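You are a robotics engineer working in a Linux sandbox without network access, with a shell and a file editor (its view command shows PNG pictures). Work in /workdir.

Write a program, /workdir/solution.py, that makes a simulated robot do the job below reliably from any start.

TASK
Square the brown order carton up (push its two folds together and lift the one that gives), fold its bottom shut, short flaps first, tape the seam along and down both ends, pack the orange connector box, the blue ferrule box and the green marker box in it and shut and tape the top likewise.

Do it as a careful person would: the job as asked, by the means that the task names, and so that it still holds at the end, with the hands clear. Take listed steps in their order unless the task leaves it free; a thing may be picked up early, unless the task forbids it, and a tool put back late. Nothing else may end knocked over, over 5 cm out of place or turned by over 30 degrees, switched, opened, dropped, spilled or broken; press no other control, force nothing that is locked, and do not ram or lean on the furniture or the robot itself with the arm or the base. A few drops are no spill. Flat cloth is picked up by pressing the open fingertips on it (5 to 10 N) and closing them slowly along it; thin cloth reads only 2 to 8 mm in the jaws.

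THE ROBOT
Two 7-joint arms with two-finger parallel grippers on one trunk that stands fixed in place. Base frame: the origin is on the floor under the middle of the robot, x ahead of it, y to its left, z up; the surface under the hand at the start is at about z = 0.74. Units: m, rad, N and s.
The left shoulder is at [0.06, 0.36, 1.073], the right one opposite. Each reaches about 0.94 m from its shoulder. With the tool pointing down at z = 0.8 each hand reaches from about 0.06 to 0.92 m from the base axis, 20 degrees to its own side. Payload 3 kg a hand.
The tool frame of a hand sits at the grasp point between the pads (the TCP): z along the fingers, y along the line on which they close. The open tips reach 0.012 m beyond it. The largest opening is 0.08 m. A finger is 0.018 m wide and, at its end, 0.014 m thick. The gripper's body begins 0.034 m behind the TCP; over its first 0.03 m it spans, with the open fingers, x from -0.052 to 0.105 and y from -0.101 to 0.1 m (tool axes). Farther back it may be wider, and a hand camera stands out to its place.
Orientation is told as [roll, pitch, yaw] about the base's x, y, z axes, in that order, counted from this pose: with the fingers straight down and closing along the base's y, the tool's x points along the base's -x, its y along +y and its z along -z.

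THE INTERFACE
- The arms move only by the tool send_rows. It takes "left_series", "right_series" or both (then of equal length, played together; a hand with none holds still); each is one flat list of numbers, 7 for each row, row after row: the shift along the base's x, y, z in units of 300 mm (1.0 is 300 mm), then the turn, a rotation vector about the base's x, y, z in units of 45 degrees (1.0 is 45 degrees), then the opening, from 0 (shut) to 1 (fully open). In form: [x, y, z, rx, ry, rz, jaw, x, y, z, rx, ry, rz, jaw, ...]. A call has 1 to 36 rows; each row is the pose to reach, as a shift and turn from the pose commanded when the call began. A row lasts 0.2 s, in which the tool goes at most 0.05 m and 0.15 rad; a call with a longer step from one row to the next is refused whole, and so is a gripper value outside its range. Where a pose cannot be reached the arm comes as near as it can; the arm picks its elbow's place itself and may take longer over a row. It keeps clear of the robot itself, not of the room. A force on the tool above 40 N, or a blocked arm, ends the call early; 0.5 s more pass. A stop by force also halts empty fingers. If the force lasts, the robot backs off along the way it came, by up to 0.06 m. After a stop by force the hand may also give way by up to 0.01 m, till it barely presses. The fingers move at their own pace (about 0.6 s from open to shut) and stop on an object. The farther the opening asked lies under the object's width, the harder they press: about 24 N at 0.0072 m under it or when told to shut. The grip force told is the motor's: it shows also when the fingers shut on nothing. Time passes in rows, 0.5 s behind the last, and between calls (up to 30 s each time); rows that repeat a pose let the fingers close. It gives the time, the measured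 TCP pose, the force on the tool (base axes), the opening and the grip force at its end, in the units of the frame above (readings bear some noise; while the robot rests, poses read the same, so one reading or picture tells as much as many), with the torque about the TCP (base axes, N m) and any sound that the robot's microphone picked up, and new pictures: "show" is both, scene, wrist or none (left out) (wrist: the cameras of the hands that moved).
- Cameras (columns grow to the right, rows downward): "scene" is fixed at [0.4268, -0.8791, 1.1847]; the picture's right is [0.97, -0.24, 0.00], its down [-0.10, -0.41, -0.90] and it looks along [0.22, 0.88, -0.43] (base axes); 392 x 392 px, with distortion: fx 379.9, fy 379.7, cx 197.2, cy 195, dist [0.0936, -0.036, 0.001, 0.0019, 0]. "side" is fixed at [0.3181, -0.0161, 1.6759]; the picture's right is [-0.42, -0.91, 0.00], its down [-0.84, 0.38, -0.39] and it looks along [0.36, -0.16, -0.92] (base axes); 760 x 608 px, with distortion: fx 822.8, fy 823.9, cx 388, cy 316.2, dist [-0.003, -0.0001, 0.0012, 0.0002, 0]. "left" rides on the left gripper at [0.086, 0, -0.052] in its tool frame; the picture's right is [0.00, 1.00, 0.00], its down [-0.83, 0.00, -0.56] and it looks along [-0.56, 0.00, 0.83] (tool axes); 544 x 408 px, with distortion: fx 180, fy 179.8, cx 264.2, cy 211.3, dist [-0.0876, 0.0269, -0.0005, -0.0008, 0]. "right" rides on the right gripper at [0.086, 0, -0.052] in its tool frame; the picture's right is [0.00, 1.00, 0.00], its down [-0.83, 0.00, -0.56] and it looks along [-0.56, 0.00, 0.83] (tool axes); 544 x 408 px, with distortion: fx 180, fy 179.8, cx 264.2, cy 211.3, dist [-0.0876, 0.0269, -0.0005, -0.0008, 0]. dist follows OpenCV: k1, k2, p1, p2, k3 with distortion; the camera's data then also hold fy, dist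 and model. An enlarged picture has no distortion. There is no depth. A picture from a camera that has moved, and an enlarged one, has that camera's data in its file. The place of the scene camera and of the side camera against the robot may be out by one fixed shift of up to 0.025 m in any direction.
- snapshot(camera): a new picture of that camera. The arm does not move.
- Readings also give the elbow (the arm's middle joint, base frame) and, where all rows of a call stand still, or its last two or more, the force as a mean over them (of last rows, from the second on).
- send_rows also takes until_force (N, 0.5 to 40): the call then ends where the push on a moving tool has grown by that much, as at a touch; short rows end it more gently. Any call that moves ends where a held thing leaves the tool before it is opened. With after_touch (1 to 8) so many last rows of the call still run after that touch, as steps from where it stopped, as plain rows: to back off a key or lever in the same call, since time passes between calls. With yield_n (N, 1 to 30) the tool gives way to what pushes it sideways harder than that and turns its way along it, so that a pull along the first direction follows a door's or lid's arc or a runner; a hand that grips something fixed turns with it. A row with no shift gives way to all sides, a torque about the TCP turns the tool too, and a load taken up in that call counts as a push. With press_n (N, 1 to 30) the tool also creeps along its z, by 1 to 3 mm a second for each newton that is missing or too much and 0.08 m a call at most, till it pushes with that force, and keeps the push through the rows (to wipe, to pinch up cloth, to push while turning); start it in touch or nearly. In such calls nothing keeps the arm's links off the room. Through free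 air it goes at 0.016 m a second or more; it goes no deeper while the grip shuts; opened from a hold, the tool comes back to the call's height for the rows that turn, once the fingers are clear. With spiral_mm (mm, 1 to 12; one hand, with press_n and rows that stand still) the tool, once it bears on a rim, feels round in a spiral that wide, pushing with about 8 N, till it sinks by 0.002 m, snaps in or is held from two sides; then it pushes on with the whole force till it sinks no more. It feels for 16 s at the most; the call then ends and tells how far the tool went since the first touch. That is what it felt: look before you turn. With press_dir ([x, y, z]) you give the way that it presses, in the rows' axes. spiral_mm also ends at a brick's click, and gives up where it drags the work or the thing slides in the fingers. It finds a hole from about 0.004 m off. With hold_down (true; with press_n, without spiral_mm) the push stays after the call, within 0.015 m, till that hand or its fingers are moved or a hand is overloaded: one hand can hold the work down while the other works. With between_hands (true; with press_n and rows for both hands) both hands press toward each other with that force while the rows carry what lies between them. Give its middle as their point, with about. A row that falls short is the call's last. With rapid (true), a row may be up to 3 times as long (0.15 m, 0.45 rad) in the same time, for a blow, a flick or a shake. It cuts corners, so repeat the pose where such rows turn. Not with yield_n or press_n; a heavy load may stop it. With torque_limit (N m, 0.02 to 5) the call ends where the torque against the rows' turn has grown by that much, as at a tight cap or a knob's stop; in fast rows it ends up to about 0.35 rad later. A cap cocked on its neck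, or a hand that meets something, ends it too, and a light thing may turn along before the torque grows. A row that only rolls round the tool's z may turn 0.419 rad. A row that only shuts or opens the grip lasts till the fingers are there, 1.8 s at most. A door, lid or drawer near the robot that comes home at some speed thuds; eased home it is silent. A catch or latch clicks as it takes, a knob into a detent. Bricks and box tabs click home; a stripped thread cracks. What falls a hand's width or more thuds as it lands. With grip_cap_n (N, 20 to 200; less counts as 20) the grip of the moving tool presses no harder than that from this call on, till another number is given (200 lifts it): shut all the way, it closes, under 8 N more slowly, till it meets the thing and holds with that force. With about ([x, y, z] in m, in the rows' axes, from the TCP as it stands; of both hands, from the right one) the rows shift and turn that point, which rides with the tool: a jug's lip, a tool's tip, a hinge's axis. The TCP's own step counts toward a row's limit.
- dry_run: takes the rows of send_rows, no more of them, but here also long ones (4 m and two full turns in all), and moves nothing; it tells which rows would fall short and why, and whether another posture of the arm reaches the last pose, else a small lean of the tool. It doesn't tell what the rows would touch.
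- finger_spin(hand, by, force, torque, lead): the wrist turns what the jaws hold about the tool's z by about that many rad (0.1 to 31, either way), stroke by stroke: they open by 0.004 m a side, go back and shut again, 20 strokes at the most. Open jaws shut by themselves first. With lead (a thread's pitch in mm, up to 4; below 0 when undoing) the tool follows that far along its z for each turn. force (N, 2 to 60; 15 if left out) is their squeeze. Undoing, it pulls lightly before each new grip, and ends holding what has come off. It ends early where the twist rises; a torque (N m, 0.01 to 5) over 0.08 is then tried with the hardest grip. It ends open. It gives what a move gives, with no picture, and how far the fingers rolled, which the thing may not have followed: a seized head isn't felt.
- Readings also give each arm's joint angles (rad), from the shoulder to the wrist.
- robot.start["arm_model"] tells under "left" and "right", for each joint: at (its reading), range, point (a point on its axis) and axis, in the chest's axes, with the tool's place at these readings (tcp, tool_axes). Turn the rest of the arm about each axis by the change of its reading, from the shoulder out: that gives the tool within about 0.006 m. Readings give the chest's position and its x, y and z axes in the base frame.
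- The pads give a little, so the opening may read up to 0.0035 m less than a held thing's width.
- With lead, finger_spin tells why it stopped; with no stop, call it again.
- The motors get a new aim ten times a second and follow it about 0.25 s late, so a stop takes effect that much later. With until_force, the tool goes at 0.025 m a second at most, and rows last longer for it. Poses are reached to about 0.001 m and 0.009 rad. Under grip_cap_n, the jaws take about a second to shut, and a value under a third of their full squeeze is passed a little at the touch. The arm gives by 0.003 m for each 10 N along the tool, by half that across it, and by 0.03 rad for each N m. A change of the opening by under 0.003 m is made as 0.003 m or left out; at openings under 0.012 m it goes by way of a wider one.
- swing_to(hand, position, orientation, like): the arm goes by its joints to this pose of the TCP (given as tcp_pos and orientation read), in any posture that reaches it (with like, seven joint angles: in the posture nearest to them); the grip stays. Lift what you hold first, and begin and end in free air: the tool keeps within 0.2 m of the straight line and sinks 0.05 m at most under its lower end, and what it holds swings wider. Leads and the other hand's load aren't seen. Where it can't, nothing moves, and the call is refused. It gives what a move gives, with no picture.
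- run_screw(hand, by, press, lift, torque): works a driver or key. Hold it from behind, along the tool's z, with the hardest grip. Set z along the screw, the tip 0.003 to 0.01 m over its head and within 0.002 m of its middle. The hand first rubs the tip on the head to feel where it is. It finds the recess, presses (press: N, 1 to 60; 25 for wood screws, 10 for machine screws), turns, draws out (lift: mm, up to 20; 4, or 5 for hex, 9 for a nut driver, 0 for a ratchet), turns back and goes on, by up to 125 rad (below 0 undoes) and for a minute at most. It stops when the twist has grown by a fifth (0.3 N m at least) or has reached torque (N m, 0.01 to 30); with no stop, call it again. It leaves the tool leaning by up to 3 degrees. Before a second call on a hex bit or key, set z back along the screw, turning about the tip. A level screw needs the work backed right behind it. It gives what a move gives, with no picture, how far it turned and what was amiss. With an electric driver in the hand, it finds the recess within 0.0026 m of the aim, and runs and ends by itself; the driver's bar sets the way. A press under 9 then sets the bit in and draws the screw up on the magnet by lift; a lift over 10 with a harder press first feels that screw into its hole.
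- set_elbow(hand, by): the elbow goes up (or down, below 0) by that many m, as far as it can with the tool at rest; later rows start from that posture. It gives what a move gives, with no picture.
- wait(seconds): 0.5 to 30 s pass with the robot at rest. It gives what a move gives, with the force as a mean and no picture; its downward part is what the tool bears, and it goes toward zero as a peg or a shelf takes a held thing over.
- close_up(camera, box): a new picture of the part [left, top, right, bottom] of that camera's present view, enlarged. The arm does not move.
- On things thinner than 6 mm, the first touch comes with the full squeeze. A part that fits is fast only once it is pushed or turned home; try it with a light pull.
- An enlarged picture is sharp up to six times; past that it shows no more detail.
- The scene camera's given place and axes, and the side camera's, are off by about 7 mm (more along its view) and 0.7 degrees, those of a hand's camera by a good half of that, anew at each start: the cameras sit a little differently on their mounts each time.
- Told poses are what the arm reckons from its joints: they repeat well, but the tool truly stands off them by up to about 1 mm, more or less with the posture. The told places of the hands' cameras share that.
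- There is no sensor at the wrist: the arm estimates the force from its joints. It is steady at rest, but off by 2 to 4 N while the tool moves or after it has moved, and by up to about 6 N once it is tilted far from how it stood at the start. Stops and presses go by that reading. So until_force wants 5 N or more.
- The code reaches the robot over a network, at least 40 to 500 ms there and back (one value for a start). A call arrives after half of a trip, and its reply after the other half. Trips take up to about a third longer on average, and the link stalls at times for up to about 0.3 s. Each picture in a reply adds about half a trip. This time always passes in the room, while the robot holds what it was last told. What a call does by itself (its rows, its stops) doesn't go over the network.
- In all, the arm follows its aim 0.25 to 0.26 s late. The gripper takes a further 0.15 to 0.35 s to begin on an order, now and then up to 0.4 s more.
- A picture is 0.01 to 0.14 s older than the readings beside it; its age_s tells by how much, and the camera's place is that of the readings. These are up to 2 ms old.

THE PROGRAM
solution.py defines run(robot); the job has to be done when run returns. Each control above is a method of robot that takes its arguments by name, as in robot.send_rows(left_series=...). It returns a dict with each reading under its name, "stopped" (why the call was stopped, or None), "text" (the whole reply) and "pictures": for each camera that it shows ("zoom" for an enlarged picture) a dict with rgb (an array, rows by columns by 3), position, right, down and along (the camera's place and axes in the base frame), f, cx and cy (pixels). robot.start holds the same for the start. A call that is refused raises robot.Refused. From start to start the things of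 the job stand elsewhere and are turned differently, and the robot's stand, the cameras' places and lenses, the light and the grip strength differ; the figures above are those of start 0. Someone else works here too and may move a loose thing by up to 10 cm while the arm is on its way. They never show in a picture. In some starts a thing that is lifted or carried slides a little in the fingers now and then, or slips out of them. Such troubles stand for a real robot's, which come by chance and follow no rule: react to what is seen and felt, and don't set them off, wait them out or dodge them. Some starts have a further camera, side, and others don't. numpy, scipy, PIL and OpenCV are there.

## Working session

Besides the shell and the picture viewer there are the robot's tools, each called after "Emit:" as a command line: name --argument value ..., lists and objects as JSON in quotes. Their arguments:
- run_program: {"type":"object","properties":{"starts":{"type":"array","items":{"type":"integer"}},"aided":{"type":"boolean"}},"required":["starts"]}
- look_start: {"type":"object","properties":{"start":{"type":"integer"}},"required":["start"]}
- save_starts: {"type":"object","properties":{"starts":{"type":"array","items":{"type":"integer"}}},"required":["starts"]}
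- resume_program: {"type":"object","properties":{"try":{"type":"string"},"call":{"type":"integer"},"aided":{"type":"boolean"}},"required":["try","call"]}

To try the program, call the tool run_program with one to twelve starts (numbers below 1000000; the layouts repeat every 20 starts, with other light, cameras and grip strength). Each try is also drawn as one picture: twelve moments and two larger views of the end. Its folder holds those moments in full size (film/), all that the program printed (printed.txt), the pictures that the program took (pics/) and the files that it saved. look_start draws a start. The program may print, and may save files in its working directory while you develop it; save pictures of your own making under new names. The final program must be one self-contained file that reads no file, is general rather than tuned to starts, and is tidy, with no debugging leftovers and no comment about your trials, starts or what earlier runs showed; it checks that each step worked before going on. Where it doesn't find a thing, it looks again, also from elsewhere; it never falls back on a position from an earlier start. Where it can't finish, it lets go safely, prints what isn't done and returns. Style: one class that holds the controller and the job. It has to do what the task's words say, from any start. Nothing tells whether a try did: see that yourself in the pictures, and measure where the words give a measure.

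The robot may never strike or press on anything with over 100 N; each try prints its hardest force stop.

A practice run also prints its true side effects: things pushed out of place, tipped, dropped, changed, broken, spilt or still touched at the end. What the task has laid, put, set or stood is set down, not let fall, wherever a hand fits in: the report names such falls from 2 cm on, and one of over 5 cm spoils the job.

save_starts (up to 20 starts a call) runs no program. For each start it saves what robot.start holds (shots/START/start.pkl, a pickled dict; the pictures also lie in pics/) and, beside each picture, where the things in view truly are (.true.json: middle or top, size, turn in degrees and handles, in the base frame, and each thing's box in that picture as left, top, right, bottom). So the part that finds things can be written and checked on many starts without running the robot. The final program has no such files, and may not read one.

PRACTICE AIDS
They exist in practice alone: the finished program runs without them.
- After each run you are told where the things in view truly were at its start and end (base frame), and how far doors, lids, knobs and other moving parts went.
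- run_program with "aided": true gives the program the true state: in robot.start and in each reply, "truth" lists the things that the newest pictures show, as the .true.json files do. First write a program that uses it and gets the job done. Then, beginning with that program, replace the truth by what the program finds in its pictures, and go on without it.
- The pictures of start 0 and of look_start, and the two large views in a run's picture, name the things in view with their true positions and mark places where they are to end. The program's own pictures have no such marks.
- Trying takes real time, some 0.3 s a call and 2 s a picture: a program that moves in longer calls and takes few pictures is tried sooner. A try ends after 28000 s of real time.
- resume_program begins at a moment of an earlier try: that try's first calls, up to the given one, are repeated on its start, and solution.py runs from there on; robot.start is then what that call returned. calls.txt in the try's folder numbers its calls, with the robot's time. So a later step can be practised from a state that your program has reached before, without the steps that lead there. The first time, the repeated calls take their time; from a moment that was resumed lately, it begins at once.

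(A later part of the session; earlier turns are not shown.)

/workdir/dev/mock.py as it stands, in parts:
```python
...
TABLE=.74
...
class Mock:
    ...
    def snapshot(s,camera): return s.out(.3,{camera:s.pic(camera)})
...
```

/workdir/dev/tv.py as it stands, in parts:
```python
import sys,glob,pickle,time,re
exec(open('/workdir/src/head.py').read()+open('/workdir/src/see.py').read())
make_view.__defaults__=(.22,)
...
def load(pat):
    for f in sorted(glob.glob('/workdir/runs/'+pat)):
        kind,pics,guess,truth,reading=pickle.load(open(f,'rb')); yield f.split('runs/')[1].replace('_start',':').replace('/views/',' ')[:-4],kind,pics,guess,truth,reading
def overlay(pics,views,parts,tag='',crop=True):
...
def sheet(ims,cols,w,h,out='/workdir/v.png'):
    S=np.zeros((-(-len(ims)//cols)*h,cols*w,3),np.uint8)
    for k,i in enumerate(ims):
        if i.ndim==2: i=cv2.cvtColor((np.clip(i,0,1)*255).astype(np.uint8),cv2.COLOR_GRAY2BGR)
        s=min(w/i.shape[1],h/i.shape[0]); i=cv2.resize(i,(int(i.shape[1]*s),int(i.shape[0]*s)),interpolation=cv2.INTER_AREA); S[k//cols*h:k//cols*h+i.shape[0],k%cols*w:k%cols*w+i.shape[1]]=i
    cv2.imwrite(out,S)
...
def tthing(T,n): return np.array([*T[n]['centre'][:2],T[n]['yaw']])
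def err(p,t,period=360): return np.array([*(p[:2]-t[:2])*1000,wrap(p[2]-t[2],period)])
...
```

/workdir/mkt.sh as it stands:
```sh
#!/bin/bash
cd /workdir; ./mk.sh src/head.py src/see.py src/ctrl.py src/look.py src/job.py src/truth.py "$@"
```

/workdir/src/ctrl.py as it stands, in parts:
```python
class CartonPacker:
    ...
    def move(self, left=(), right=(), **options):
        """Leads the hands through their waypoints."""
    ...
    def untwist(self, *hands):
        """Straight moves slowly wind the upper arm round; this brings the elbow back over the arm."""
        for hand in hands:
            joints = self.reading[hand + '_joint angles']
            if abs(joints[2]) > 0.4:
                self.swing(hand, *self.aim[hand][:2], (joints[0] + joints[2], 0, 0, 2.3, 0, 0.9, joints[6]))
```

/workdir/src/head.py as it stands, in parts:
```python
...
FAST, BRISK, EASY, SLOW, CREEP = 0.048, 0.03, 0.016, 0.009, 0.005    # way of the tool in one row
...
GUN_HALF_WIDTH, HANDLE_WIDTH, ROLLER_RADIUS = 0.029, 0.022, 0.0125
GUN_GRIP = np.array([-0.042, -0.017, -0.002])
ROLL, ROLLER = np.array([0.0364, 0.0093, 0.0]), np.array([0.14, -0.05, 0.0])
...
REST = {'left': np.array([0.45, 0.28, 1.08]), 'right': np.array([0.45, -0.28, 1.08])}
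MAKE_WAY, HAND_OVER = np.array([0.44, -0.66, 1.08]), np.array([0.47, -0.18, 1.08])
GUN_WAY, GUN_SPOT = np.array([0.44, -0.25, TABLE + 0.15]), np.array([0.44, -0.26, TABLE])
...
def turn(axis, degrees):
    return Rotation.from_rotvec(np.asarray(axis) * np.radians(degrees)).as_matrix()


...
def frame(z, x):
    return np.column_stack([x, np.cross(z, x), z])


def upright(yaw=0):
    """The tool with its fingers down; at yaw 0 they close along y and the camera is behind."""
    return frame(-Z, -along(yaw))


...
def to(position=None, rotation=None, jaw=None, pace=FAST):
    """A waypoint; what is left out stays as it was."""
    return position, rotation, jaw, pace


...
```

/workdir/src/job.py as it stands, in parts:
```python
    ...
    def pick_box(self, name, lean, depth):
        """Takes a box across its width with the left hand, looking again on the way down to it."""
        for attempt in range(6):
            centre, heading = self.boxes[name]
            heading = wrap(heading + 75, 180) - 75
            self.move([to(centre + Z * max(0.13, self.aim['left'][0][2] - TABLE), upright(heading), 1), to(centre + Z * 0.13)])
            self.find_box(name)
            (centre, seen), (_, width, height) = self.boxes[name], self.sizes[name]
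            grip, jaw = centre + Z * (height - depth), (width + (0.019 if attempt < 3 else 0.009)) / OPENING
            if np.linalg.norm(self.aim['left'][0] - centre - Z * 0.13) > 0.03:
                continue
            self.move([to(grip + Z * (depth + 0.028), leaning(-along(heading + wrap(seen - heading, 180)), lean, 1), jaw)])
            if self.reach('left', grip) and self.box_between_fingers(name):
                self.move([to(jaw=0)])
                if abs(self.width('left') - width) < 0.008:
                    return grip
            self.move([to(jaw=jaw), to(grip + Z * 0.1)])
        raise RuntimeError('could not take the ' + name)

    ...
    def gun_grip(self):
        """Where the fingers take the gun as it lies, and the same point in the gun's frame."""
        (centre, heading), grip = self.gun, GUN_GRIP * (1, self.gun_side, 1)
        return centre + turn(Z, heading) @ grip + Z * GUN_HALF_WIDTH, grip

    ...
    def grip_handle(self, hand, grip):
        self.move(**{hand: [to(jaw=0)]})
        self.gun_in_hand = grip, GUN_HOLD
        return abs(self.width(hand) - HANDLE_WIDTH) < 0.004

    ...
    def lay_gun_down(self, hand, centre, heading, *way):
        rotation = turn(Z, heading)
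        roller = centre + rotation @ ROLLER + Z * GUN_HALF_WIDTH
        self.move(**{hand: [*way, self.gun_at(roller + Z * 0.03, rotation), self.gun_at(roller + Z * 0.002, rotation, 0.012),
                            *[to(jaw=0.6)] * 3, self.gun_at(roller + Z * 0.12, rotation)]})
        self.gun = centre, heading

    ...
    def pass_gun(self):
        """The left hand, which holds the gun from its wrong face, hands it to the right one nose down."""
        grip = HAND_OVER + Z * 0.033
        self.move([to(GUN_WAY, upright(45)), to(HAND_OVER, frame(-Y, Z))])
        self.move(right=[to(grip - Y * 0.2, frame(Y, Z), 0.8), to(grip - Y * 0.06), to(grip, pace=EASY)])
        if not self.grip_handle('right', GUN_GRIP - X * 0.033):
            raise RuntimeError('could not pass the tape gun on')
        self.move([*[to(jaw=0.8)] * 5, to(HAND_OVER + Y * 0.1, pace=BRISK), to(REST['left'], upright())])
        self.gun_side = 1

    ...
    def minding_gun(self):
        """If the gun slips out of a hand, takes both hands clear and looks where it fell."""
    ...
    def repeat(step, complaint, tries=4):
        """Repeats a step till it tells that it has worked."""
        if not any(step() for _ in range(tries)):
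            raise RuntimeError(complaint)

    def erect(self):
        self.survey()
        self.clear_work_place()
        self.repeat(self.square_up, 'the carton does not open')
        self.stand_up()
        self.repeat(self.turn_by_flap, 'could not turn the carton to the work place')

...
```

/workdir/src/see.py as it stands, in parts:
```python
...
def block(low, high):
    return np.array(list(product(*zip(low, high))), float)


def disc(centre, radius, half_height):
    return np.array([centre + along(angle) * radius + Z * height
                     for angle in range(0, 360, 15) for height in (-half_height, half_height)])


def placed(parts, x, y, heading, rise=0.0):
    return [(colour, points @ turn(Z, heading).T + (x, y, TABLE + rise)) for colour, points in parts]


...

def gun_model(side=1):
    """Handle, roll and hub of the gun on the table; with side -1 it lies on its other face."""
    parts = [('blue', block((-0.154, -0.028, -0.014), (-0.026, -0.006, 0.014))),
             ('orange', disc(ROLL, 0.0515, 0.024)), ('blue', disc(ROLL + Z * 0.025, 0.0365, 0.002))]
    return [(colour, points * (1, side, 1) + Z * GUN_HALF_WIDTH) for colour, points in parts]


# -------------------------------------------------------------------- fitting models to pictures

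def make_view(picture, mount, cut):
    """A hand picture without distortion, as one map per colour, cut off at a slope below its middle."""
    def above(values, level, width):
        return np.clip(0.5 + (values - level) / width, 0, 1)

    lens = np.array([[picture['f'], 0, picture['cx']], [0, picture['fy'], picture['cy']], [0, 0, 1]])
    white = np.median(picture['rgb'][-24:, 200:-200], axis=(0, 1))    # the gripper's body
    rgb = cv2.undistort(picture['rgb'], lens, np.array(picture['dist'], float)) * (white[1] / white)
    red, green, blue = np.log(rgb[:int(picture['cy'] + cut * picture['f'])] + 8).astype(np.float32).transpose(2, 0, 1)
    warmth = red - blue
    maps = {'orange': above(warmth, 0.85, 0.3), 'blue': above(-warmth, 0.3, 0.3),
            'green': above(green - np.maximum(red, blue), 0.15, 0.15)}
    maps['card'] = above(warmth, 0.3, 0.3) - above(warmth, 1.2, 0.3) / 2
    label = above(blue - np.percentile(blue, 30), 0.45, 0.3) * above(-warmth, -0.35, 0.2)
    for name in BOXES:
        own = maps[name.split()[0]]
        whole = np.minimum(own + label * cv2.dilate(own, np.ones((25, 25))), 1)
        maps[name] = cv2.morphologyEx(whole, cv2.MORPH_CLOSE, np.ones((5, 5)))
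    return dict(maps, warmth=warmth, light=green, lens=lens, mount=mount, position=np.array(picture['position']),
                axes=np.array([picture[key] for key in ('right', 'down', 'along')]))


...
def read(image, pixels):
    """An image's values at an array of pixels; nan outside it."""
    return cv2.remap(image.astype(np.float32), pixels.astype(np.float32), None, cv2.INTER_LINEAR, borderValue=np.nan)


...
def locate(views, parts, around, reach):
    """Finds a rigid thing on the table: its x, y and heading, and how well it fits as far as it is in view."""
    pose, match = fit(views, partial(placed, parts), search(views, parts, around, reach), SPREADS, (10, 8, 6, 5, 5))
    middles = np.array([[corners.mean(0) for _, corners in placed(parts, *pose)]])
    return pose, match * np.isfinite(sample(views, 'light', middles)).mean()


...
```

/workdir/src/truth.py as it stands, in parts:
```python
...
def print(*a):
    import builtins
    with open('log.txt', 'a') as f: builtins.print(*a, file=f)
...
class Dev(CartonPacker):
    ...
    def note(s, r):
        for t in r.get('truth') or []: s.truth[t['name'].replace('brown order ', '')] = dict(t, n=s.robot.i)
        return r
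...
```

View /workdir/v.png

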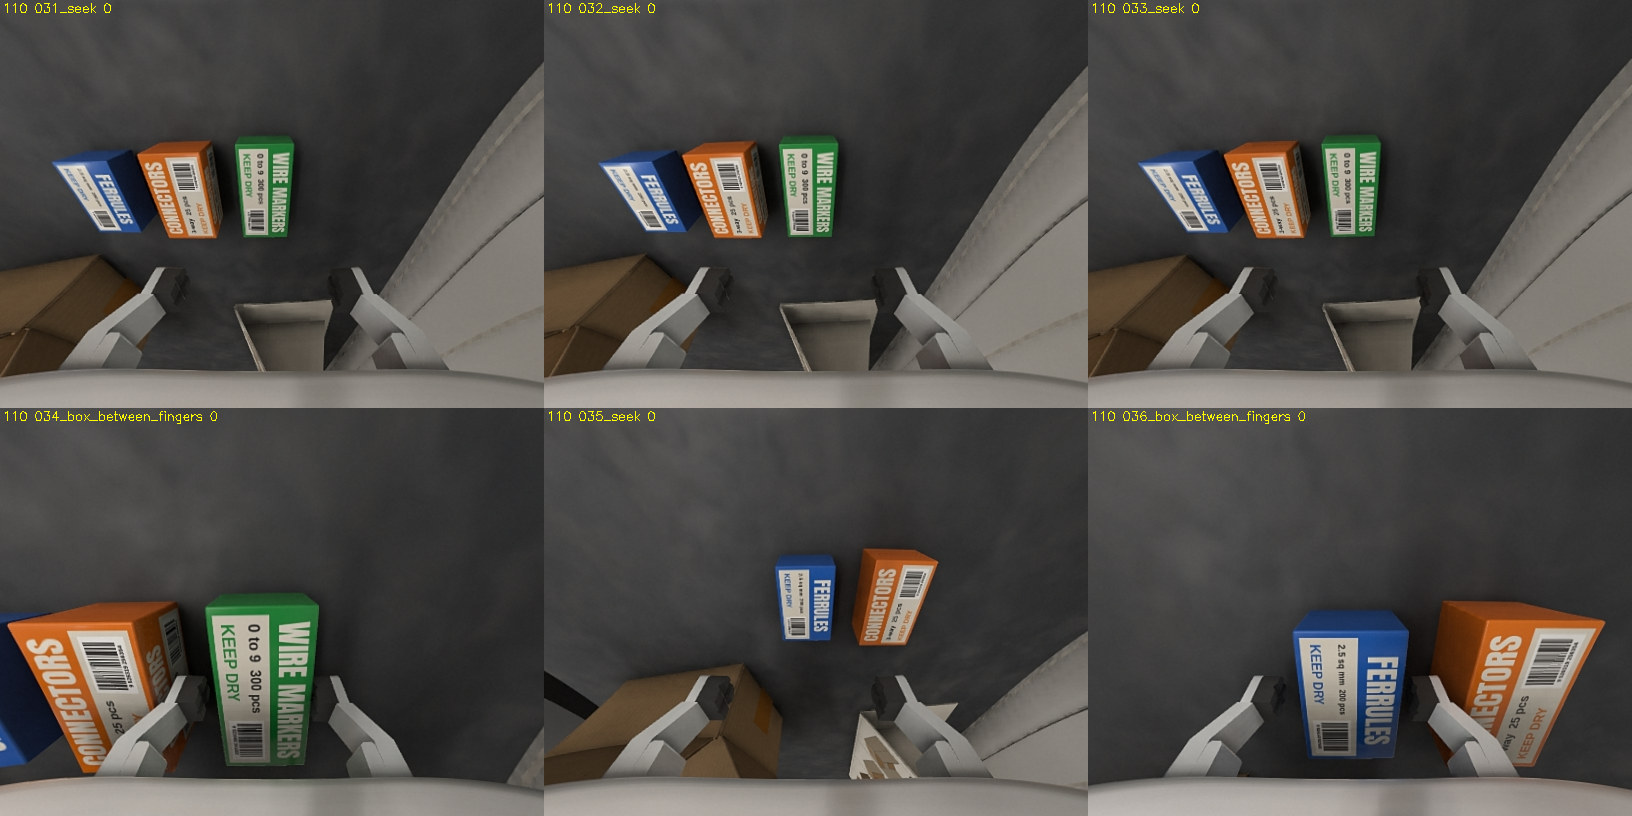

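```bash
cd /workdir; python - <<'E'
p='src/job.py'; s=open(p).read()
s=s.replace("(0.019 if attempt < 3 else 0.009)","(0.015 if attempt < 2 else 0.009)")
s=s.replace("(centre, heading), grip = self.gun, GUN_GRIP * (1, self.gun_side, 1)","(centre, heading), grip = self.gun, GUN_GRIP if self.gun_side > 0 else WRONG_FACE_GRIP")
s=s.replace("GUN_GRIP - X * 0.033","GUN_GRIP - X * 0.047")
open(p,'w').write(s)
p='src/head.py'; s=open(p).read()
s=s.replace("GUN_GRIP = np.array([-0.042, -0.017, -0.002])","GUN_GRIP, WRONG_FACE_GRIP = np.array([[-0.042, -0.017, -0.002], [-0.056, 0.017, -0.008]])")
open(p,'w').write(s)
p='src/see.py'; s=open(p).read()
a=s.index('def gun_model'); b=s.index('# -------------------------------------------------------------------- fitting')
s=s[:a]+'''def gun_model(side=1):
    """Handle, roll and hub of the gun on the table; with side -1 it lies on its wrong face, side plate up."""
    parts = [('blue', block((-0.154, -0.028, -0.014), (-0.026, -0.006, 0.014))),
             ('orange', disc(ROLL, 0.0515, 0.024)), ('blue', disc(ROLL + Z * 0.025, 0.0365, 0.002))]
    if side < 0:
        plate = np.array([(-0.04, 0.025, 0.027), (0.066, 0.025, 0.027), (0.153, -0.053, 0.027), (-0.04, -0.031, 0.027)])
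        parts = [(colour, points * (1, -1, 1) @ turn(Y, 4) - Z * 0.002) for colour, points in (*parts, ('pale', plate))]
    return [(colour, points + Z * GUN_HALF_WIDTH) for colour, points in parts]


'''+s[b:]
s=s.replace("    label = above(","    maps['pale'] = above(").replace("own + label *","own + maps['pale'] *")
open(p,'w').write(s)
E
cat > dev/t23.py <<'E'
exec(open('/workdir/dev/tv.py').read())
ims=[]
for tag,kind,pics,st,T,r in list(load('049_start3/views/*_seek*'))[-6:]+list(load('049_start16/views/*_seek*'))[-9:]+list(load('049_start0/views/*_seek*'))[-4:]:
    t=T['blue tape gun']; V=[make_view(pics[0],st['mounts'][st['hands'][0]])]
    F={k:locate(V,gun_model(k),np.add(t['centre'],(.03,.02,0)),.3) for k in (1,-1)}; k=max(F,key=lambda k:F[k][1])
    print(tag,t['tilt'],*['| %d %s %.2f'%(k,err(F[k][0],tthing(T,'blue tape gun')),F[k][1]) for k in F])
    if t['tilt']>170: ims+=overlay(pics,V,placed(gun_model(k),*F[k][0]),tag)
sheet(ims,5,300,220)
E
python dev/t23.py
```

```text
049:3 015_seek 0 | 1 [2.3 1.6 0.5] 0.92 | -1 [48.4 11.3 18. ] 0.13
049:3 016_seek 176 | 1 [315.5 -18.5 -82. ] 0.00 | -1 [ 1.1 -0.2  0.5] 0.91
049:3 017_seek 176 | 1 [ -5.3   6.3 -16.5] 0.38 | -1 [ 1.  -1.3  0.5] 0.93
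049:3 018_seek 176 | 1 [ -5.3   6.4 -16.4] 0.40 | -1 [ 1.2 -1.2  0.6] 0.93
049:3 019_seek 176 | 1 [ -5.5   6.5 -16.4] 0.40 | -1 [ 1.3 -1.1  0.6] 0.93
049:3 020_seek 176 | 1 [ 133.6  149.2 -161.7] 0.16 | -1 [ 0.8 -0.5  0.8] 0.87
049:16 019_seek 0 | 1 [ 2.   2.8 -0.1] 0.96 | -1 [269.3 331.4  72.7] 0.29
049:16 020_seek 0 | 1 [1.5 0.9 0.3] 0.88 | -1 [  20.7 -286.7  -44.5] 0.02
049:16 022_seek 0 | 1 [1.4 0.9 0.4] 0.91 | -1 [  25.6 -287.5  -44.6] 0.02
049:16 023_seek 176 | 1 [  0.5  -8.4 -14.9] 0.35 | -1 [ 214.7 -271.2   84.7] 0.32
049:16 024_seek 177 | 1 [-210.1  -66.8  178.9] 0.18 | -1 [-219.6  -34.5  178. ] 0.12
049:16 025_seek 176 | 1 [ 310. -268.  118.] 0.00 | -1 [ 3.5 -0.2  1.1] 0.96
049:16 026_seek 176 | 1 [-266. -252.  118.] 0.00 | -1 [3.7 1.1 1.3] 0.55
049:16 027_seek 176 | 1 [302. 260. 118.] 0.00 | -1 [ 3.3 -0.2  0.8] 0.97
049:16 028_seek 176 | 1 [173.4  27.7  -3.4] 0.07 | -1 [ 2.9 -0.   0.9] 0.86
049:0 020_seek 90 | 1 [ 77.4  -7.3 -63.9] 0.00 | -1 [-269.3  258.    12.1] 0.00
049:0 021_seek 90 | 1 [ 74.3  -4.5 -63.9] 0.00 | -1 [-269.1  257.5   12.2] 0.01
049:0 022_seek 90 | 1 [ 77.1  -7.1 -63.9] 0.00 | -1 [-269.2  261.8   12.2] 0.00
049:0 023_seek 90 | 1 [ 19.3 -25.3 -54.8] 0.00 | -1 [13.8 11.8 37.3] 0.00
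```

View /workdir/v.png

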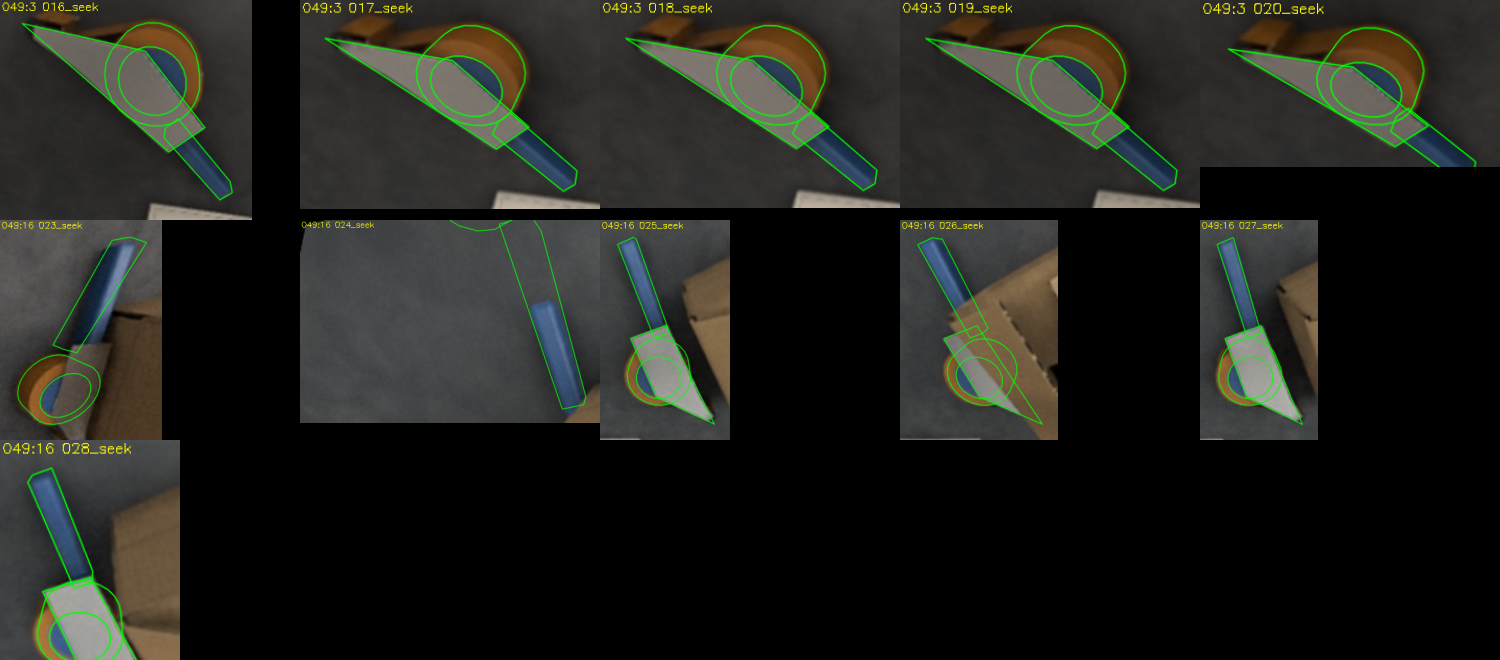

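```bash
cd /workdir; cat > dev/z3.py <<'E'

class _Flips(Dev):
    """Lays the gun on its wrong face, to practise the recovery."""
    def flip(s, place, heading):
        s.repeat(partial(s.take_gun, 'right'), 'take')
        s.move(right=[to(s.aim['right'][0] + Z * .05, pace=BRISK), to(GUN_WAY), to(HAND_OVER, frame(Y, Z))])
        grip = HAND_OVER + Z * .028
        s.move([to(grip + Y * 0.2, frame(-Y, Z), 0.8), to(grip + Y * 0.06), to(grip, pace=EASY)])
        print('left has it', s.grip_handle('left', np.array([-.07, .017, -.002])))
        s.move(right=[*[to(jaw=0.8)] * 5, to(HAND_OVER - Y * 0.1, pace=BRISK), to(MAKE_WAY, upright())]); s.untwist('right')
        s.lay_gun_down('left', np.array([*place, TABLE + .004]), heading, to(GUN_WAY, upright(45)))
        s.move([to(s.aim['left'][0] * (1, 1, 0) + Z * 1.08), to(REST['left'], upright())]); s.untwist('left')
        s.move(right=[to(np.array([place[0], min(place[1], -.25), .95]))])
        raise InterruptedError('right hand')
    def run(s):
        s.erect(); s.move([to(REST['left'], upright())], [to(REST['right'], upright())])
        cases = [((.48, -.3), 20), ((.48, -.25), -45), ((.46, -.3), 65), ((.5, -.22), -100)]
        k = int(s.robot.start['left_tcp_pos'][0] * 1e4)
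        for i in range(3):
            with s.minding_gun(): s.flip(*cases[(k + i) % 4])
            t = s.truth['blue tape gun']; print('FLIPPED', t['centre'], t['yaw'], t['tilt'], 'seen', s.gun_side)
            s.repeat(s.gun_is_home, 'home', 10); t = s.truth['blue tape gun']; print('HOME', s.robot.i, t['centre'], t['yaw'], t['tilt'], s.gun_home)
def run(robot):
    d = _Flips(robot)
    try: d.run()
    except d.failures as e:
        print('FAILED', e)
        for c in ('scene', 'right'): d.note(robot.snapshot(camera=c))
        print(d.truth['blue tape gun'])
E
./mkt.sh; TIP=16 python dev/mock.py 17 13 2>&1 | tail -12; ./mkt.sh dev/z3.py
```

```text
fold_bottom spheres 0.023 L17 #60 row 34 fore l7
lay_gun_down right margin 0.109 L17 #197 row 27 [ 0. -0.2 -0.4 2.9 0.3 0.1 -0.7] [ 0.41 -0.51 0.89]
shift right leaf -0.008 L17 #213 row 21 17 cam
shift spheres 0.022 L13 #88 row 24 l7 wr+
tape_along spheres 0.016 L17 #231 row 16 wr- body
turn_over right leaf 0.025 L17 #133 row 6 17 body
spread_top arms 0.019 L17 #138 row 10 fore wrist
pick_box left elbow 0.138 L17 #150 row 0 [ 0.5 1.2 -0.6 1.2 0.3 0.9 -1.6]
fold_top spheres 0.026 L13 #177 row 23 l7 wr+
shift left margin 0.081 L17 #207 row 0 [ 0.2 -0.8 0.1 3. 0. 0.8 0.2] [0.37 0.28 1.01]
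tape_down left leaf 0.004 L17 #237 row 1 13 l7
tape_down left elbow 0.155 L17 #237 row 1 [-0.1 1.1 0.5 1.1 -0.1 1.7 -2.6]
```

Emit:
run_program --starts '[105,101,111]' --aided true

```text
start 105: the program ran to its end; ended at 330 s after 120 calls; force stops 1, the hardest at 40 N; side effects: oc gun is still touched; picture: runs/053_start105/film.png
truly, at the start (base frame, m): brown order carton middle [0.556, -0.112, 0.742], turned -116.0 degrees; orange connector box middle [0.453, 0.243, 0.76], turned -92.0 degrees; brown order carton inside top [0.516, -0.093, 0.823], turned -116.0 degrees; blue ferrule box middle [0.388, 0.042, 0.758], turned 10.0 degrees; green marker box middle [0.578, 0.152, 0.756], turned 123.0 degrees; brown order carton back top flap middle [0.569, -0.296, 0.751], turned to 0.0 degrees (shut 90.0, open 0.0); brown order carton front top flap middle [0.638, -0.152, 0.742], turned to 0.0 degrees (shut 90.0, open 0.0); brown order carton back wall middle [0.487, -0.256, 0.751], turned to 178.0 degrees (shut 90.0, open 0.0); brown order carton left top flap middle [0.648, -0.123, 0.748], turned to 0.0 degrees (shut 90.0, open 0.0); brown order carton left wall middle [0.569, -0.085, 0.748], turned to 2.0 degrees (shut 90.0, open 0.0); blue tape gun middle [0.615, -0.449, 0.769], turned 12.0 degrees; brown order carton back bottom flap middle [0.404, -0.217, 0.751], turned to 0.0 degrees (shut 90.0, open 0.0); brown order carton left bottom flap middle [0.49, -0.047, 0.748], turned to 0.0 degrees (shut 90.0, open 0.0); brown order carton right bottom flap middle [0.395, -0.246, 0.745], turned to -0.0 degrees (shut 90.0, open 0.0); brown order carton front bottom flap middle [0.474, -0.073, 0.742], turned to 0.0 degrees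 (shut 90.0, open 0.0); carton leaflet middle [0.921, -0.108, 0.873], turned -92.0 degrees
truly, at the end (base frame, m): brown order carton middle [0.646, 0.045, 0.8], turned -177.0 degrees; orange connector box middle [0.721, 0.327, 0.76], turned -90.0 degrees; brown order carton inside top [0.648, 0.0, 0.718], turned -177.0 degrees; blue ferrule box middle [0.64, 0.326, 0.758], turned -90.0 degrees; green marker box middle [0.8, 0.326, 0.756], turned 90.0 degrees; blue tape gun middle [0.617, -0.448, 0.769], turned 13.0 degrees; brown order carton right top flap middle [0.457, 0.124, 0.773], turned to 0.0 degrees (shut 90.0, open 0.0); brown order carton front top flap middle [0.642, 0.136, 0.8], turned to 0.7 degrees (shut 90.0, open 0.0); brown order carton back top flap middle [0.492, 0.129, 0.742], turned to 0.5 degrees (shut 90.0, open 0.0); brown order carton right wall middle [0.46, 0.037, 0.773], turned to 19.9 degrees (shut 90.0, open 0.0); brown order carton left top flap middle [0.678, 0.134, 0.769], turned to -0.2 degrees (shut 90.0, open 0.0); brown order carton back wall middle [0.496, 0.038, 0.742], turned to 160.1 degrees (shut 90.0, open 0.0); brown order carton back bottom flap middle [0.5, -0.053, 0.742], turned to 0.0 degrees (shut 90.0, open 0.0); brown order carton right bottom flap middle [0.465, -0.051, 0.772], turned to 0.4 degrees (shut 90.0, open 0.0)
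truly, parts that move: brown order carton back top flap turns from 90 (shut) to 0 (open) degrees: 0 at the start, -1.3 to 2.5 on the way, 0.5 at the end; brown order carton front top flap turns from 90 (shut) to 0 (open) degrees: 0 at the start, -0.2 to 1.4 on the way, 0.7 at the end; brown order carton back wall turns from 90 (shut) to 0 (open) degrees: 178 at the start, 90.1 to 178 on the way, 160.1 at the end; brown order carton left top flap turns from 90 (shut) to 0 (open) degrees: 0 at the start, -0.2 to 0 on the way, -0.2 at the end; brown order carton left wall turns from 90 (shut) to 0 (open) degrees: 2 at the start, 2 to 89.9 on the way, 19.9 at the end; brown order carton back bottom flap turns from 90 (shut) to 0 (open) degrees: 0 at the start, 0 to 1.3 on the way, 0 at the end; brown order carton left bottom flap turns from 90 (shut) to 0 (open) degrees: 0 at the start, -0.1 to 0 on the way, -0.1 at the end; brown order carton right bottom flap turns from 90 (shut) to 0 (open) degrees: -0 at the start, -1.2 to 0.9 on the way, 0.4 at the end

start 101: the program ran to its end; ended at 335 s after 135 calls; force stops 1, the hardest at 40 N; side effects: none; picture: runs/053_start101/film.png
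truly, at the start (base frame, m): brown order carton middle [0.449, -0.208, 0.742], turned -78.0 degrees; orange connector box middle [0.398, -0.019, 0.76], turned -126.0 degrees; brown order carton inside top [0.406, -0.218, 0.823], turned -78.0 degrees; blue ferrule box middle [0.451, 0.182, 0.758], turned -149.0 degrees; green marker box middle [0.678, 0.03, 0.756], turned 113.0 degrees; brown order carton back top flap middle [0.573, -0.344, 0.751], turned to 0.0 degrees (shut 90.0, open 0.0); brown order carton right top flap middle [0.576, -0.374, 0.745], turned to -0.0 degrees (shut 90.0, open 0.0); brown order carton back wall middle [0.484, -0.364, 0.751], turned to 178.0 degrees (shut 90.0, open 0.0); brown order carton right wall middle [0.491, -0.394, 0.745], turned to 2.0 degrees (shut 90.0, open 0.0); carton leaflet middle [0.806, -0.382, 0.873], turned -87.0 degrees; brown order carton back bottom flap middle [0.395, -0.384, 0.751], turned to 0.0 degrees (shut 90.0, open 0.0); brown order carton right bottom flap middle [0.405, -0.412, 0.745], turned to -0.0 degrees (shut 90.0, open 0.0); blue tape gun middle [0.521, -0.609, 0.769], turned 32.0 degrees; brown order carton front top flap middle [0.539, -0.188, 0.742], turned to 0.0 degrees (shut 90.0, open 0.0); brown order carton left top flap middle [0.528, -0.16, 0.748], turned to 0.0 degrees (shut 90.0, open 0.0); brown order carton left wall middle [0.443, -0.178, 0.748], turned to 2.0 degrees (shut 90.0, open 0.0)
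truly, at the end (base frame, m): brown order carton middle [0.528, 0.083, 0.883], turned -171.0 degrees; orange connector box middle [0.64, 0.327, 0.76], turned -89.0 degrees; brown order carton inside top [0.535, 0.039, 0.802], turned -171.0 degrees; blue ferrule box middle [0.721, 0.327, 0.758], turned -90.0 degrees; green marker box middle [0.801, 0.326, 0.756], turned 90.0 degrees; blue tape gun middle [0.458, -0.305, 0.767], turned 65.0 degrees; brown order carton right bottom flap middle [0.392, -0.027, 0.813], turned to 0.7 degrees (shut 90.0, open 0.0); brown order carton front bottom flap middle [0.542, -0.007, 0.884], turned to -0.6 degrees (shut 90.0, open 0.0); carton leaflet middle [0.806, -0.382, 0.873], turned -87.0 degrees; brown order carton back bottom flap middle [0.462, -0.019, 0.742], turned to 1.0 degrees (shut 90.0, open 0.0); brown order carton left bottom flap middle [0.612, 0.008, 0.812], turned to -0.1 degrees (shut 90.0, open 0.0)
truly, parts that move: brown order carton back top flap turns from 90 (shut) to 0 (open) degrees: 0 at the start, -1.3 to 2.4 on the way, 1.1 at the end; brown order carton right top flap turns from 90 (shut) to 0 (open) degrees: -0 at the start, -0 to -0 on the way, 0 at the end; brown order carton back wall turns from 90 (shut) to 0 (open) degrees: 178 at the start, 90.3 to 178 on the way, 120.4 at the end; brown order carton right wall turns from 90 (shut) to 0 (open) degrees: 2 at the start, 2 to 89.7 on the way, 59.5 at the end; brown order carton back bottom flap turns from 90 (shut) to 0 (open) degrees: 0 at the start, 0 to 1.2 on the way, 1 at the end; brown order carton right bottom flap turns from 90 (shut) to 0 (open) degrees: -0 at the start, -1.3 to 1 on the way, 0.7 at the end; brown order carton front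 top flap turns from 90 (shut) to 0 (open) degrees: 0 at the start, -0.1 to 1.4 on the way, 1.3 at the end; brown order carton left top flap turns from 90 (shut) to 0 (open) degrees: 0 at the start, 0 to 0 on the way, -0 at the end

start 111: the program ran to its end; ended at 445 s after 306 calls; force stops 1, the hardest at 40 N; side effects: none; picture: runs/053_start111/film.png
truly, at the start (base frame, m): brown order carton middle [0.415, -0.168, 0.742], turned -93.0 degrees; orange connector box middle [0.448, 0.033, 0.76], turned 50.0 degrees; brown order carton inside top [0.371, -0.165, 0.823], turned -93.0 degrees; blue ferrule box middle [0.587, 0.016, 0.758], turned -14.0 degrees; green marker box middle [0.337, 0.065, 0.756], turned -82.0 degrees; brown order carton back top flap middle [0.498, -0.332, 0.751], turned to 0.0 degrees (shut 90.0, open 0.0); brown order carton back wall middle [0.407, -0.327, 0.751], turned to 178.0 degrees (shut 90.0, open 0.0); brown order carton back bottom flap middle [0.316, -0.322, 0.751], turned to 0.0 degrees (shut 90.0, open 0.0); brown order carton front top flap middle [0.507, -0.172, 0.742], turned to 0.0 degrees (shut 90.0, open 0.0); brown order carton left top flap middle [0.504, -0.142, 0.748], turned to 0.0 degrees (shut 90.0, open 0.0); blue tape gun middle [0.612, -0.598, 0.769], turned 36.0 degrees; brown order carton left wall middle [0.417, -0.138, 0.748], turned to 2.0 degrees (shut 90.0, open 0.0); brown order carton front bottom flap middle [0.324, -0.163, 0.742], turned to 0.0 degrees (shut 90.0, open 0.0); brown order carton left bottom flap middle [0.33, -0.133, 0.748], turned to 0.0 degrees (shut 90.0, open 0.0)
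truly, at the end (base frame, m): brown order carton middle [0.493, 0.203, 0.871], turned -168.0 degrees; orange connector box middle [0.724, 0.328, 0.76], turned 90.0 degrees; brown order carton inside top [0.51, 0.123, 0.916], turned -168.0 degrees; blue ferrule box middle [0.801, 0.326, 0.758], turned -90.0 degrees; green marker box middle [0.641, 0.326, 0.756], turned -90.0 degrees; blue tape gun middle [0.517, -0.304, 0.789], turned 74.0 degrees; brown order carton front bottom flap middle [0.493, 0.203, 0.963], turned to -0.1 degrees (shut 90.0, open 0.0); brown order carton right bottom flap middle [0.379, 0.098, 0.959], turned to 0.0 degrees (shut 90.0, open 0.0); brown order carton left bottom flap middle [0.597, 0.145, 0.959], turned to 0.0 degrees (shut 90.0, open 0.0); brown order carton back bottom flap middle [0.483, 0.04, 0.963], turned to 0.0 degrees (shut 90.0, open 0.0); brown order carton right wall middle [0.379, 0.098, 0.871], turned to 73.8 degrees (shut 90.0, open 0.0); brown order carton left wall middle [0.597, 0.145, 0.871], turned to 73.8 degrees (shut 90.0, open 0.0); brown order carton front top flap middle [0.493, 0.202, 0.78], turned to 1.1 degrees (shut 90.0, open 0.0); brown order carton back wall middle [0.483, 0.04, 0.871], turned to 106.2 degrees (shut 90.0, open 0.0); brown order carton right top flap middle [0.379, 0.098, 0.784], turned to 0.0 degrees (shut 90.0, open 0.0); brown order carton left top flap middle [0.597, 0.145, 0.784], turned to 0.0 degrees (shut 90.0, open 0.0)
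truly, parts that move: brown order carton back top flap turns from 90 (shut) to 0 (open) degrees: 0 at the start, -1.3 to 0.2 on the way, 0.1 at the end; brown order carton back wall turns from 90 (shut) to 0 (open) degrees: 178 at the start, 90.2 to 178 on the way, 106.2 at the end; brown order carton back bottom flap turns from 90 (shut) to 0 (open) degrees: 0 at the start, 0 to 0 on the way, 0 at the end; brown order carton front top flap turns from 90 (shut) to 0 (open) degrees: 0 at the start, 0 to 1.4 on the way, 1.1 at the end; brown order carton left top flap turns from 90 (shut) to 0 (open) degrees: 0 at the start, 0 to 0 on the way, 0 at the end; brown order carton left wall turns from 90 (shut) to 0 (open) degrees: 2 at the start, 2 to 89.8 on the way, 73.8 at the end; brown order carton front bottom flap turns from 90 (shut) to 0 (open) degrees: 0 at the start, -0.1 to 0.1 on the way, -0.1 at the end; brown order carton left bottom flap turns from 90 (shut) to 0 (open) degrees: 0 at the start, 0 to 0 on the way, 0 at the end
```

```bash
cd /workdir; for d in runs/053_*; do echo == $d; grep -h "FLIP\|HOME\|FAIL\|Trace\|left has\|stopped in\|out of reach\|gun side" $d/log.txt | cut -c1-170; done
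```

```text
== runs/053_start101
    V14 gun side 1 [ 0.521 -0.608] 32 err [-0.5  1. ] 0.3 z0.769 tilt0 age0
left has it True
    V15 gun side -1 [ 0.48  -0.297] 21 err [1.6 2.4] 0.8 z0.767 tilt176 age0
FLIPPED [0.478, -0.299, 0.767] 20.0 176 seen -1
    V16 gun side -1 [ 0.479 -0.293] 18 err [1.  2.6] 0.4 z0.768 tilt174 age0
    V17 gun side 1 [ 0.519 -0.607] 33 err [-0.3  1.6] 0.5 z0.769 tilt0 age0
HOME 91 [0.519, -0.609, 0.769] 32.0 0 (array([ 0.5205, -0.608 ,  0.74  ]), np.float64(32.34432167645126))
    V18 gun side 1 [ 0.519 -0.608] 32 err [-0.2  1.4] 0.5 z0.769 tilt0 age0
left has it True
    V19 gun side -1 [ 0.48  -0.246] -45 err [1.6 0.9] 0.3 z0.767 tilt176 age0
FLIPPED [0.478, -0.247, 0.767] -45.0 176 seen -1
    V20 gun side -1 [ 0.478 -0.248] -45 err [-0.1 -0.6] 0.2 z0.767 tilt176 age0
    V21 gun side 1 [ 0.52  -0.606] 33 err [-0.3  1.5] 0.5 z0.769 tilt0 age0
HOME 120 [0.52, -0.608, 0.769] 32.0 0 (array([ 0.5205, -0.608 ,  0.74  ]), np.float64(32.34432167645126))
    V22 gun side 1 [ 0.52  -0.607] 33 err [-0.3  1.2] 0.5 z0.769 tilt0 age0
left has it True
#131 t330 flip<<module> |l p[ 0.414 -0.355  0.985] e[ -35.9 -635.2  -94.8] left hand out of reach, approached as far as the arm can: row 3 (row 3: joint 7 at its end (1 i
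#133 t334 flip<<module> |r p[ 0.449 -0.5    1.022] e[ -11.4 -200.5   71.8] right hand out of reach, approached as far as the arm can: row 5 (row 5: the arm would meet the
FAILED stopped in row 5 (left hand): the force on the tool passed its limit at 40 N (the readings are from after the stop) (hand on the other arm); the commanded pose is 
== runs/053_start105
    V14 gun side 1 [ 0.617 -0.446] 12 err [1.5 2.6] 0.3 z0.769 tilt0 age0
left has it True
    V15 gun side -1 [ 0.481 -0.298] 20 err [1.5 3. ] 0.4 z0.767 tilt176 age0
FLIPPED [0.479, -0.301, 0.767] 20.0 176 seen -1
    V16 gun side -1 [ 0.485 -0.299] 17 err [5.3 1.1] 0.3 z0.769 tilt179 age0
    V17 gun side 1 [ 0.616 -0.446] 13 err [1.  2.9] -0.1 z0.769 tilt0 age0
HOME 92 [0.615, -0.449, 0.769] 13.0 0 (array([ 0.6165, -0.4464,  0.74  ]), np.float64(12.324505091403006))
    V18 gun side 1 [ 0.616 -0.446] 13 err [1.  2.7] -0.1 z0.769 tilt0 age0
left has it True
    V19 gun side -1 [ 0.481 -0.246] -44 err [2.  1.5] 0.6 z0.767 tilt176 age0
FLIPPED [0.479, -0.248, 0.767] -45.0 176 seen -1
    V20 gun side -1 [ 0.48 -0.25] -45 err [ 1.1 -1.9] 0.1 z0.767 tilt176 age0
#118 t329 lay_gun_down<put_gun_back |r p[ 0.535 -0.484  0.78 ] e[   2.2   -1.8 -106.5] stopped in row 26 (right hand): the force on the tool passed its limit at 40 N (the
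FAILED stopped in row 26 (right hand): the force on the tool passed its limit at 40 N (the readings are from after the stop); the commanded pose is now the measured one
== runs/053_start111
    V14 gun side 1 [ 0.612 -0.599] 36 err [ 0.3 -0.7] 0.0 z0.769 tilt0 age0
left has it True
#72 t152 lay_gun_down<flip |l p[ 0.452 -0.224  0.971] e[ 37.5 132.7  80.1] w0.0 g17 M[ 0.1 -0.1  0. ] stopped in row 8 (left hand): the held thing left the tool; the comm
    V15 gun side 1 [ 0.521 -0.305] 60 err [2.7 1.8] -11.2 z0.789 tilt90 age0
FLIPPED [0.518, -0.307, 0.789] 71.0 90 seen 1
    V20 gun side 1 [ 0.517 -0.304] 61 err [-1.4  3.4] -9.8 z0.789 tilt90 age0
    V25 gun side 1 [ 0.516 -0.304] 62 err [-1.8  2.7] -9.4 z0.789 tilt90 age0
#96 t187 take_gun<gun_is_home |r p[ 0.512 -0.349  0.82 ] e[ 0.5  0.7 53.1] stopped in row 1 (right hand): the force on the tool changed by as much as was asked; the comma
    V30 gun side 1 [ 0.516 -0.304] 62 err [-2.1  3.1] -9.3 z0.789 tilt90 age0
    V35 gun side 1 [ 0.516 -0.304] 62 err [-1.5  2.7] -9.3 z0.789 tilt90 age0
#119 t217 take_gun<gun_is_home |r p[ 0.511 -0.349  0.82 ] e[-0.2  0.2 53.2] stopped in row 1 (right hand): the force on the tool changed by as much as was asked; the comm
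    V40 gun side 1 [ 0.516 -0.304] 62 err [-1.9  2.6] -9.5 z0.789 tilt90 age0
    V45 gun side 1 [ 0.516 -0.304] 62 err [-2.   2.9] -9.5 z0.789 tilt90 age0
#142 t247 take_gun<gun_is_home |r p[ 0.511 -0.349  0.82 ] e[ 0.6 -0.2 53.1] stopped in row 1 (right hand): the force on the tool changed by as much as was asked; the comm
    V50 gun side 1 [ 0.516 -0.304] 61 err [-1.9  3. ] -9.5 z0.789 tilt90 age0
    V55 gun side 1 [ 0.516 -0.304] 62 err [-2.1  3.1] -9.2 z0.789 tilt90 age0
#165 t274 take_gun<gun_is_home |r p[ 0.51 -0.35  0.82] e[-0.7 -0.7 53.5] stopped in row 1 (right hand): the force on the tool passed its limit at 40 N (the readings are f
    V60 gun side 1 [ 0.517 -0.304] 62 err [-1.3  3.2] -9.4 z0.789 tilt90 age0
    V65 gun side 1 [ 0.516 -0.304] 62 err [-1.6  2.8] -9.5 z0.789 tilt90 age0
#188 t301 take_gun<gun_is_home |r p[ 0.512 -0.349  0.82 ] e[ 0.3 -0.1 53.3] stopped in row 1 (right hand): the force on the tool changed by as much as was asked; the comm
    V70 gun side 1 [ 0.516 -0.303] 62 err [-2.   3.6] -10.1 z0.789 tilt90 age0
    V75 gun side 1 [ 0.516 -0.304] 62 err [-1.6  3.4] -10.1 z0.789 tilt90 age0
#211 t328 take_gun<gun_is_home |r p[ 0.511 -0.348  0.82 ] e[-0.2  0.4 53.5] stopped in row 1 (right hand): the force on the tool changed by as much as was asked; the comm
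    V80 gun side 1 [ 0.516 -0.303] 62 err [-2.3  3.9] -10.1 z0.789 tilt90 age0
    V85 gun side 1 [ 0.516 -0.303] 62 err [-1.9  3.9] -9.9 z0.789 tilt90 age0
#234 t357 take_gun<gun_is_home |r p[ 0.512 -0.348  0.822] e[ 0.7 -0.2 55.3] stopped in row 1 (right hand): the force on the tool changed by as much as was asked; the comm
    V90 gun side 1 [ 0.516 -0.303] 63 err [-1.6  2.8] -9.4 z0.789 tilt90 age0
    V95 gun side 1 [ 0.516 -0.303] 63 err [-1.6  2.5] -9.3 z0.789 tilt90 age0
#257 t386 take_gun<gun_is_home |r p[ 0.512 -0.348  0.822] e[ 0.2  0.5 54.7] stopped in row 1 (right hand): the force on the tool changed by as much as was asked; the comm
    V100 gun side 1 [ 0.516 -0.301] 64 err [-1.2  3.9] -10.3 z0.789 tilt90 age0
    V105 gun side 1 [ 0.515 -0.302] 64 err [-1.8  3.3] -10.1 z0.789 tilt90 age0
#280 t414 take_gun<gun_is_home |r p[ 0.512 -0.348  0.821] e[ 0.  -1.1 53.8] stopped in row 1 (right hand): the force on the tool changed by as much as was asked; the comm
    V110 gun side 1 [ 0.515 -0.301] 65 err [-2.2  3.6] -9.4 z0.789 tilt90 age0
    V115 gun side 1 [ 0.515 -0.301] 65 err [-1.8  3.9] -9.5 z0.789 tilt90 age0
#303 t443 take_gun<gun_is_home |r p[ 0.511 -0.346  0.82 ] e[-1.2  0.6 53.4] stopped in row 1 (right hand): the force on the tool changed by as much as was asked; the comm
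FAILED home
```

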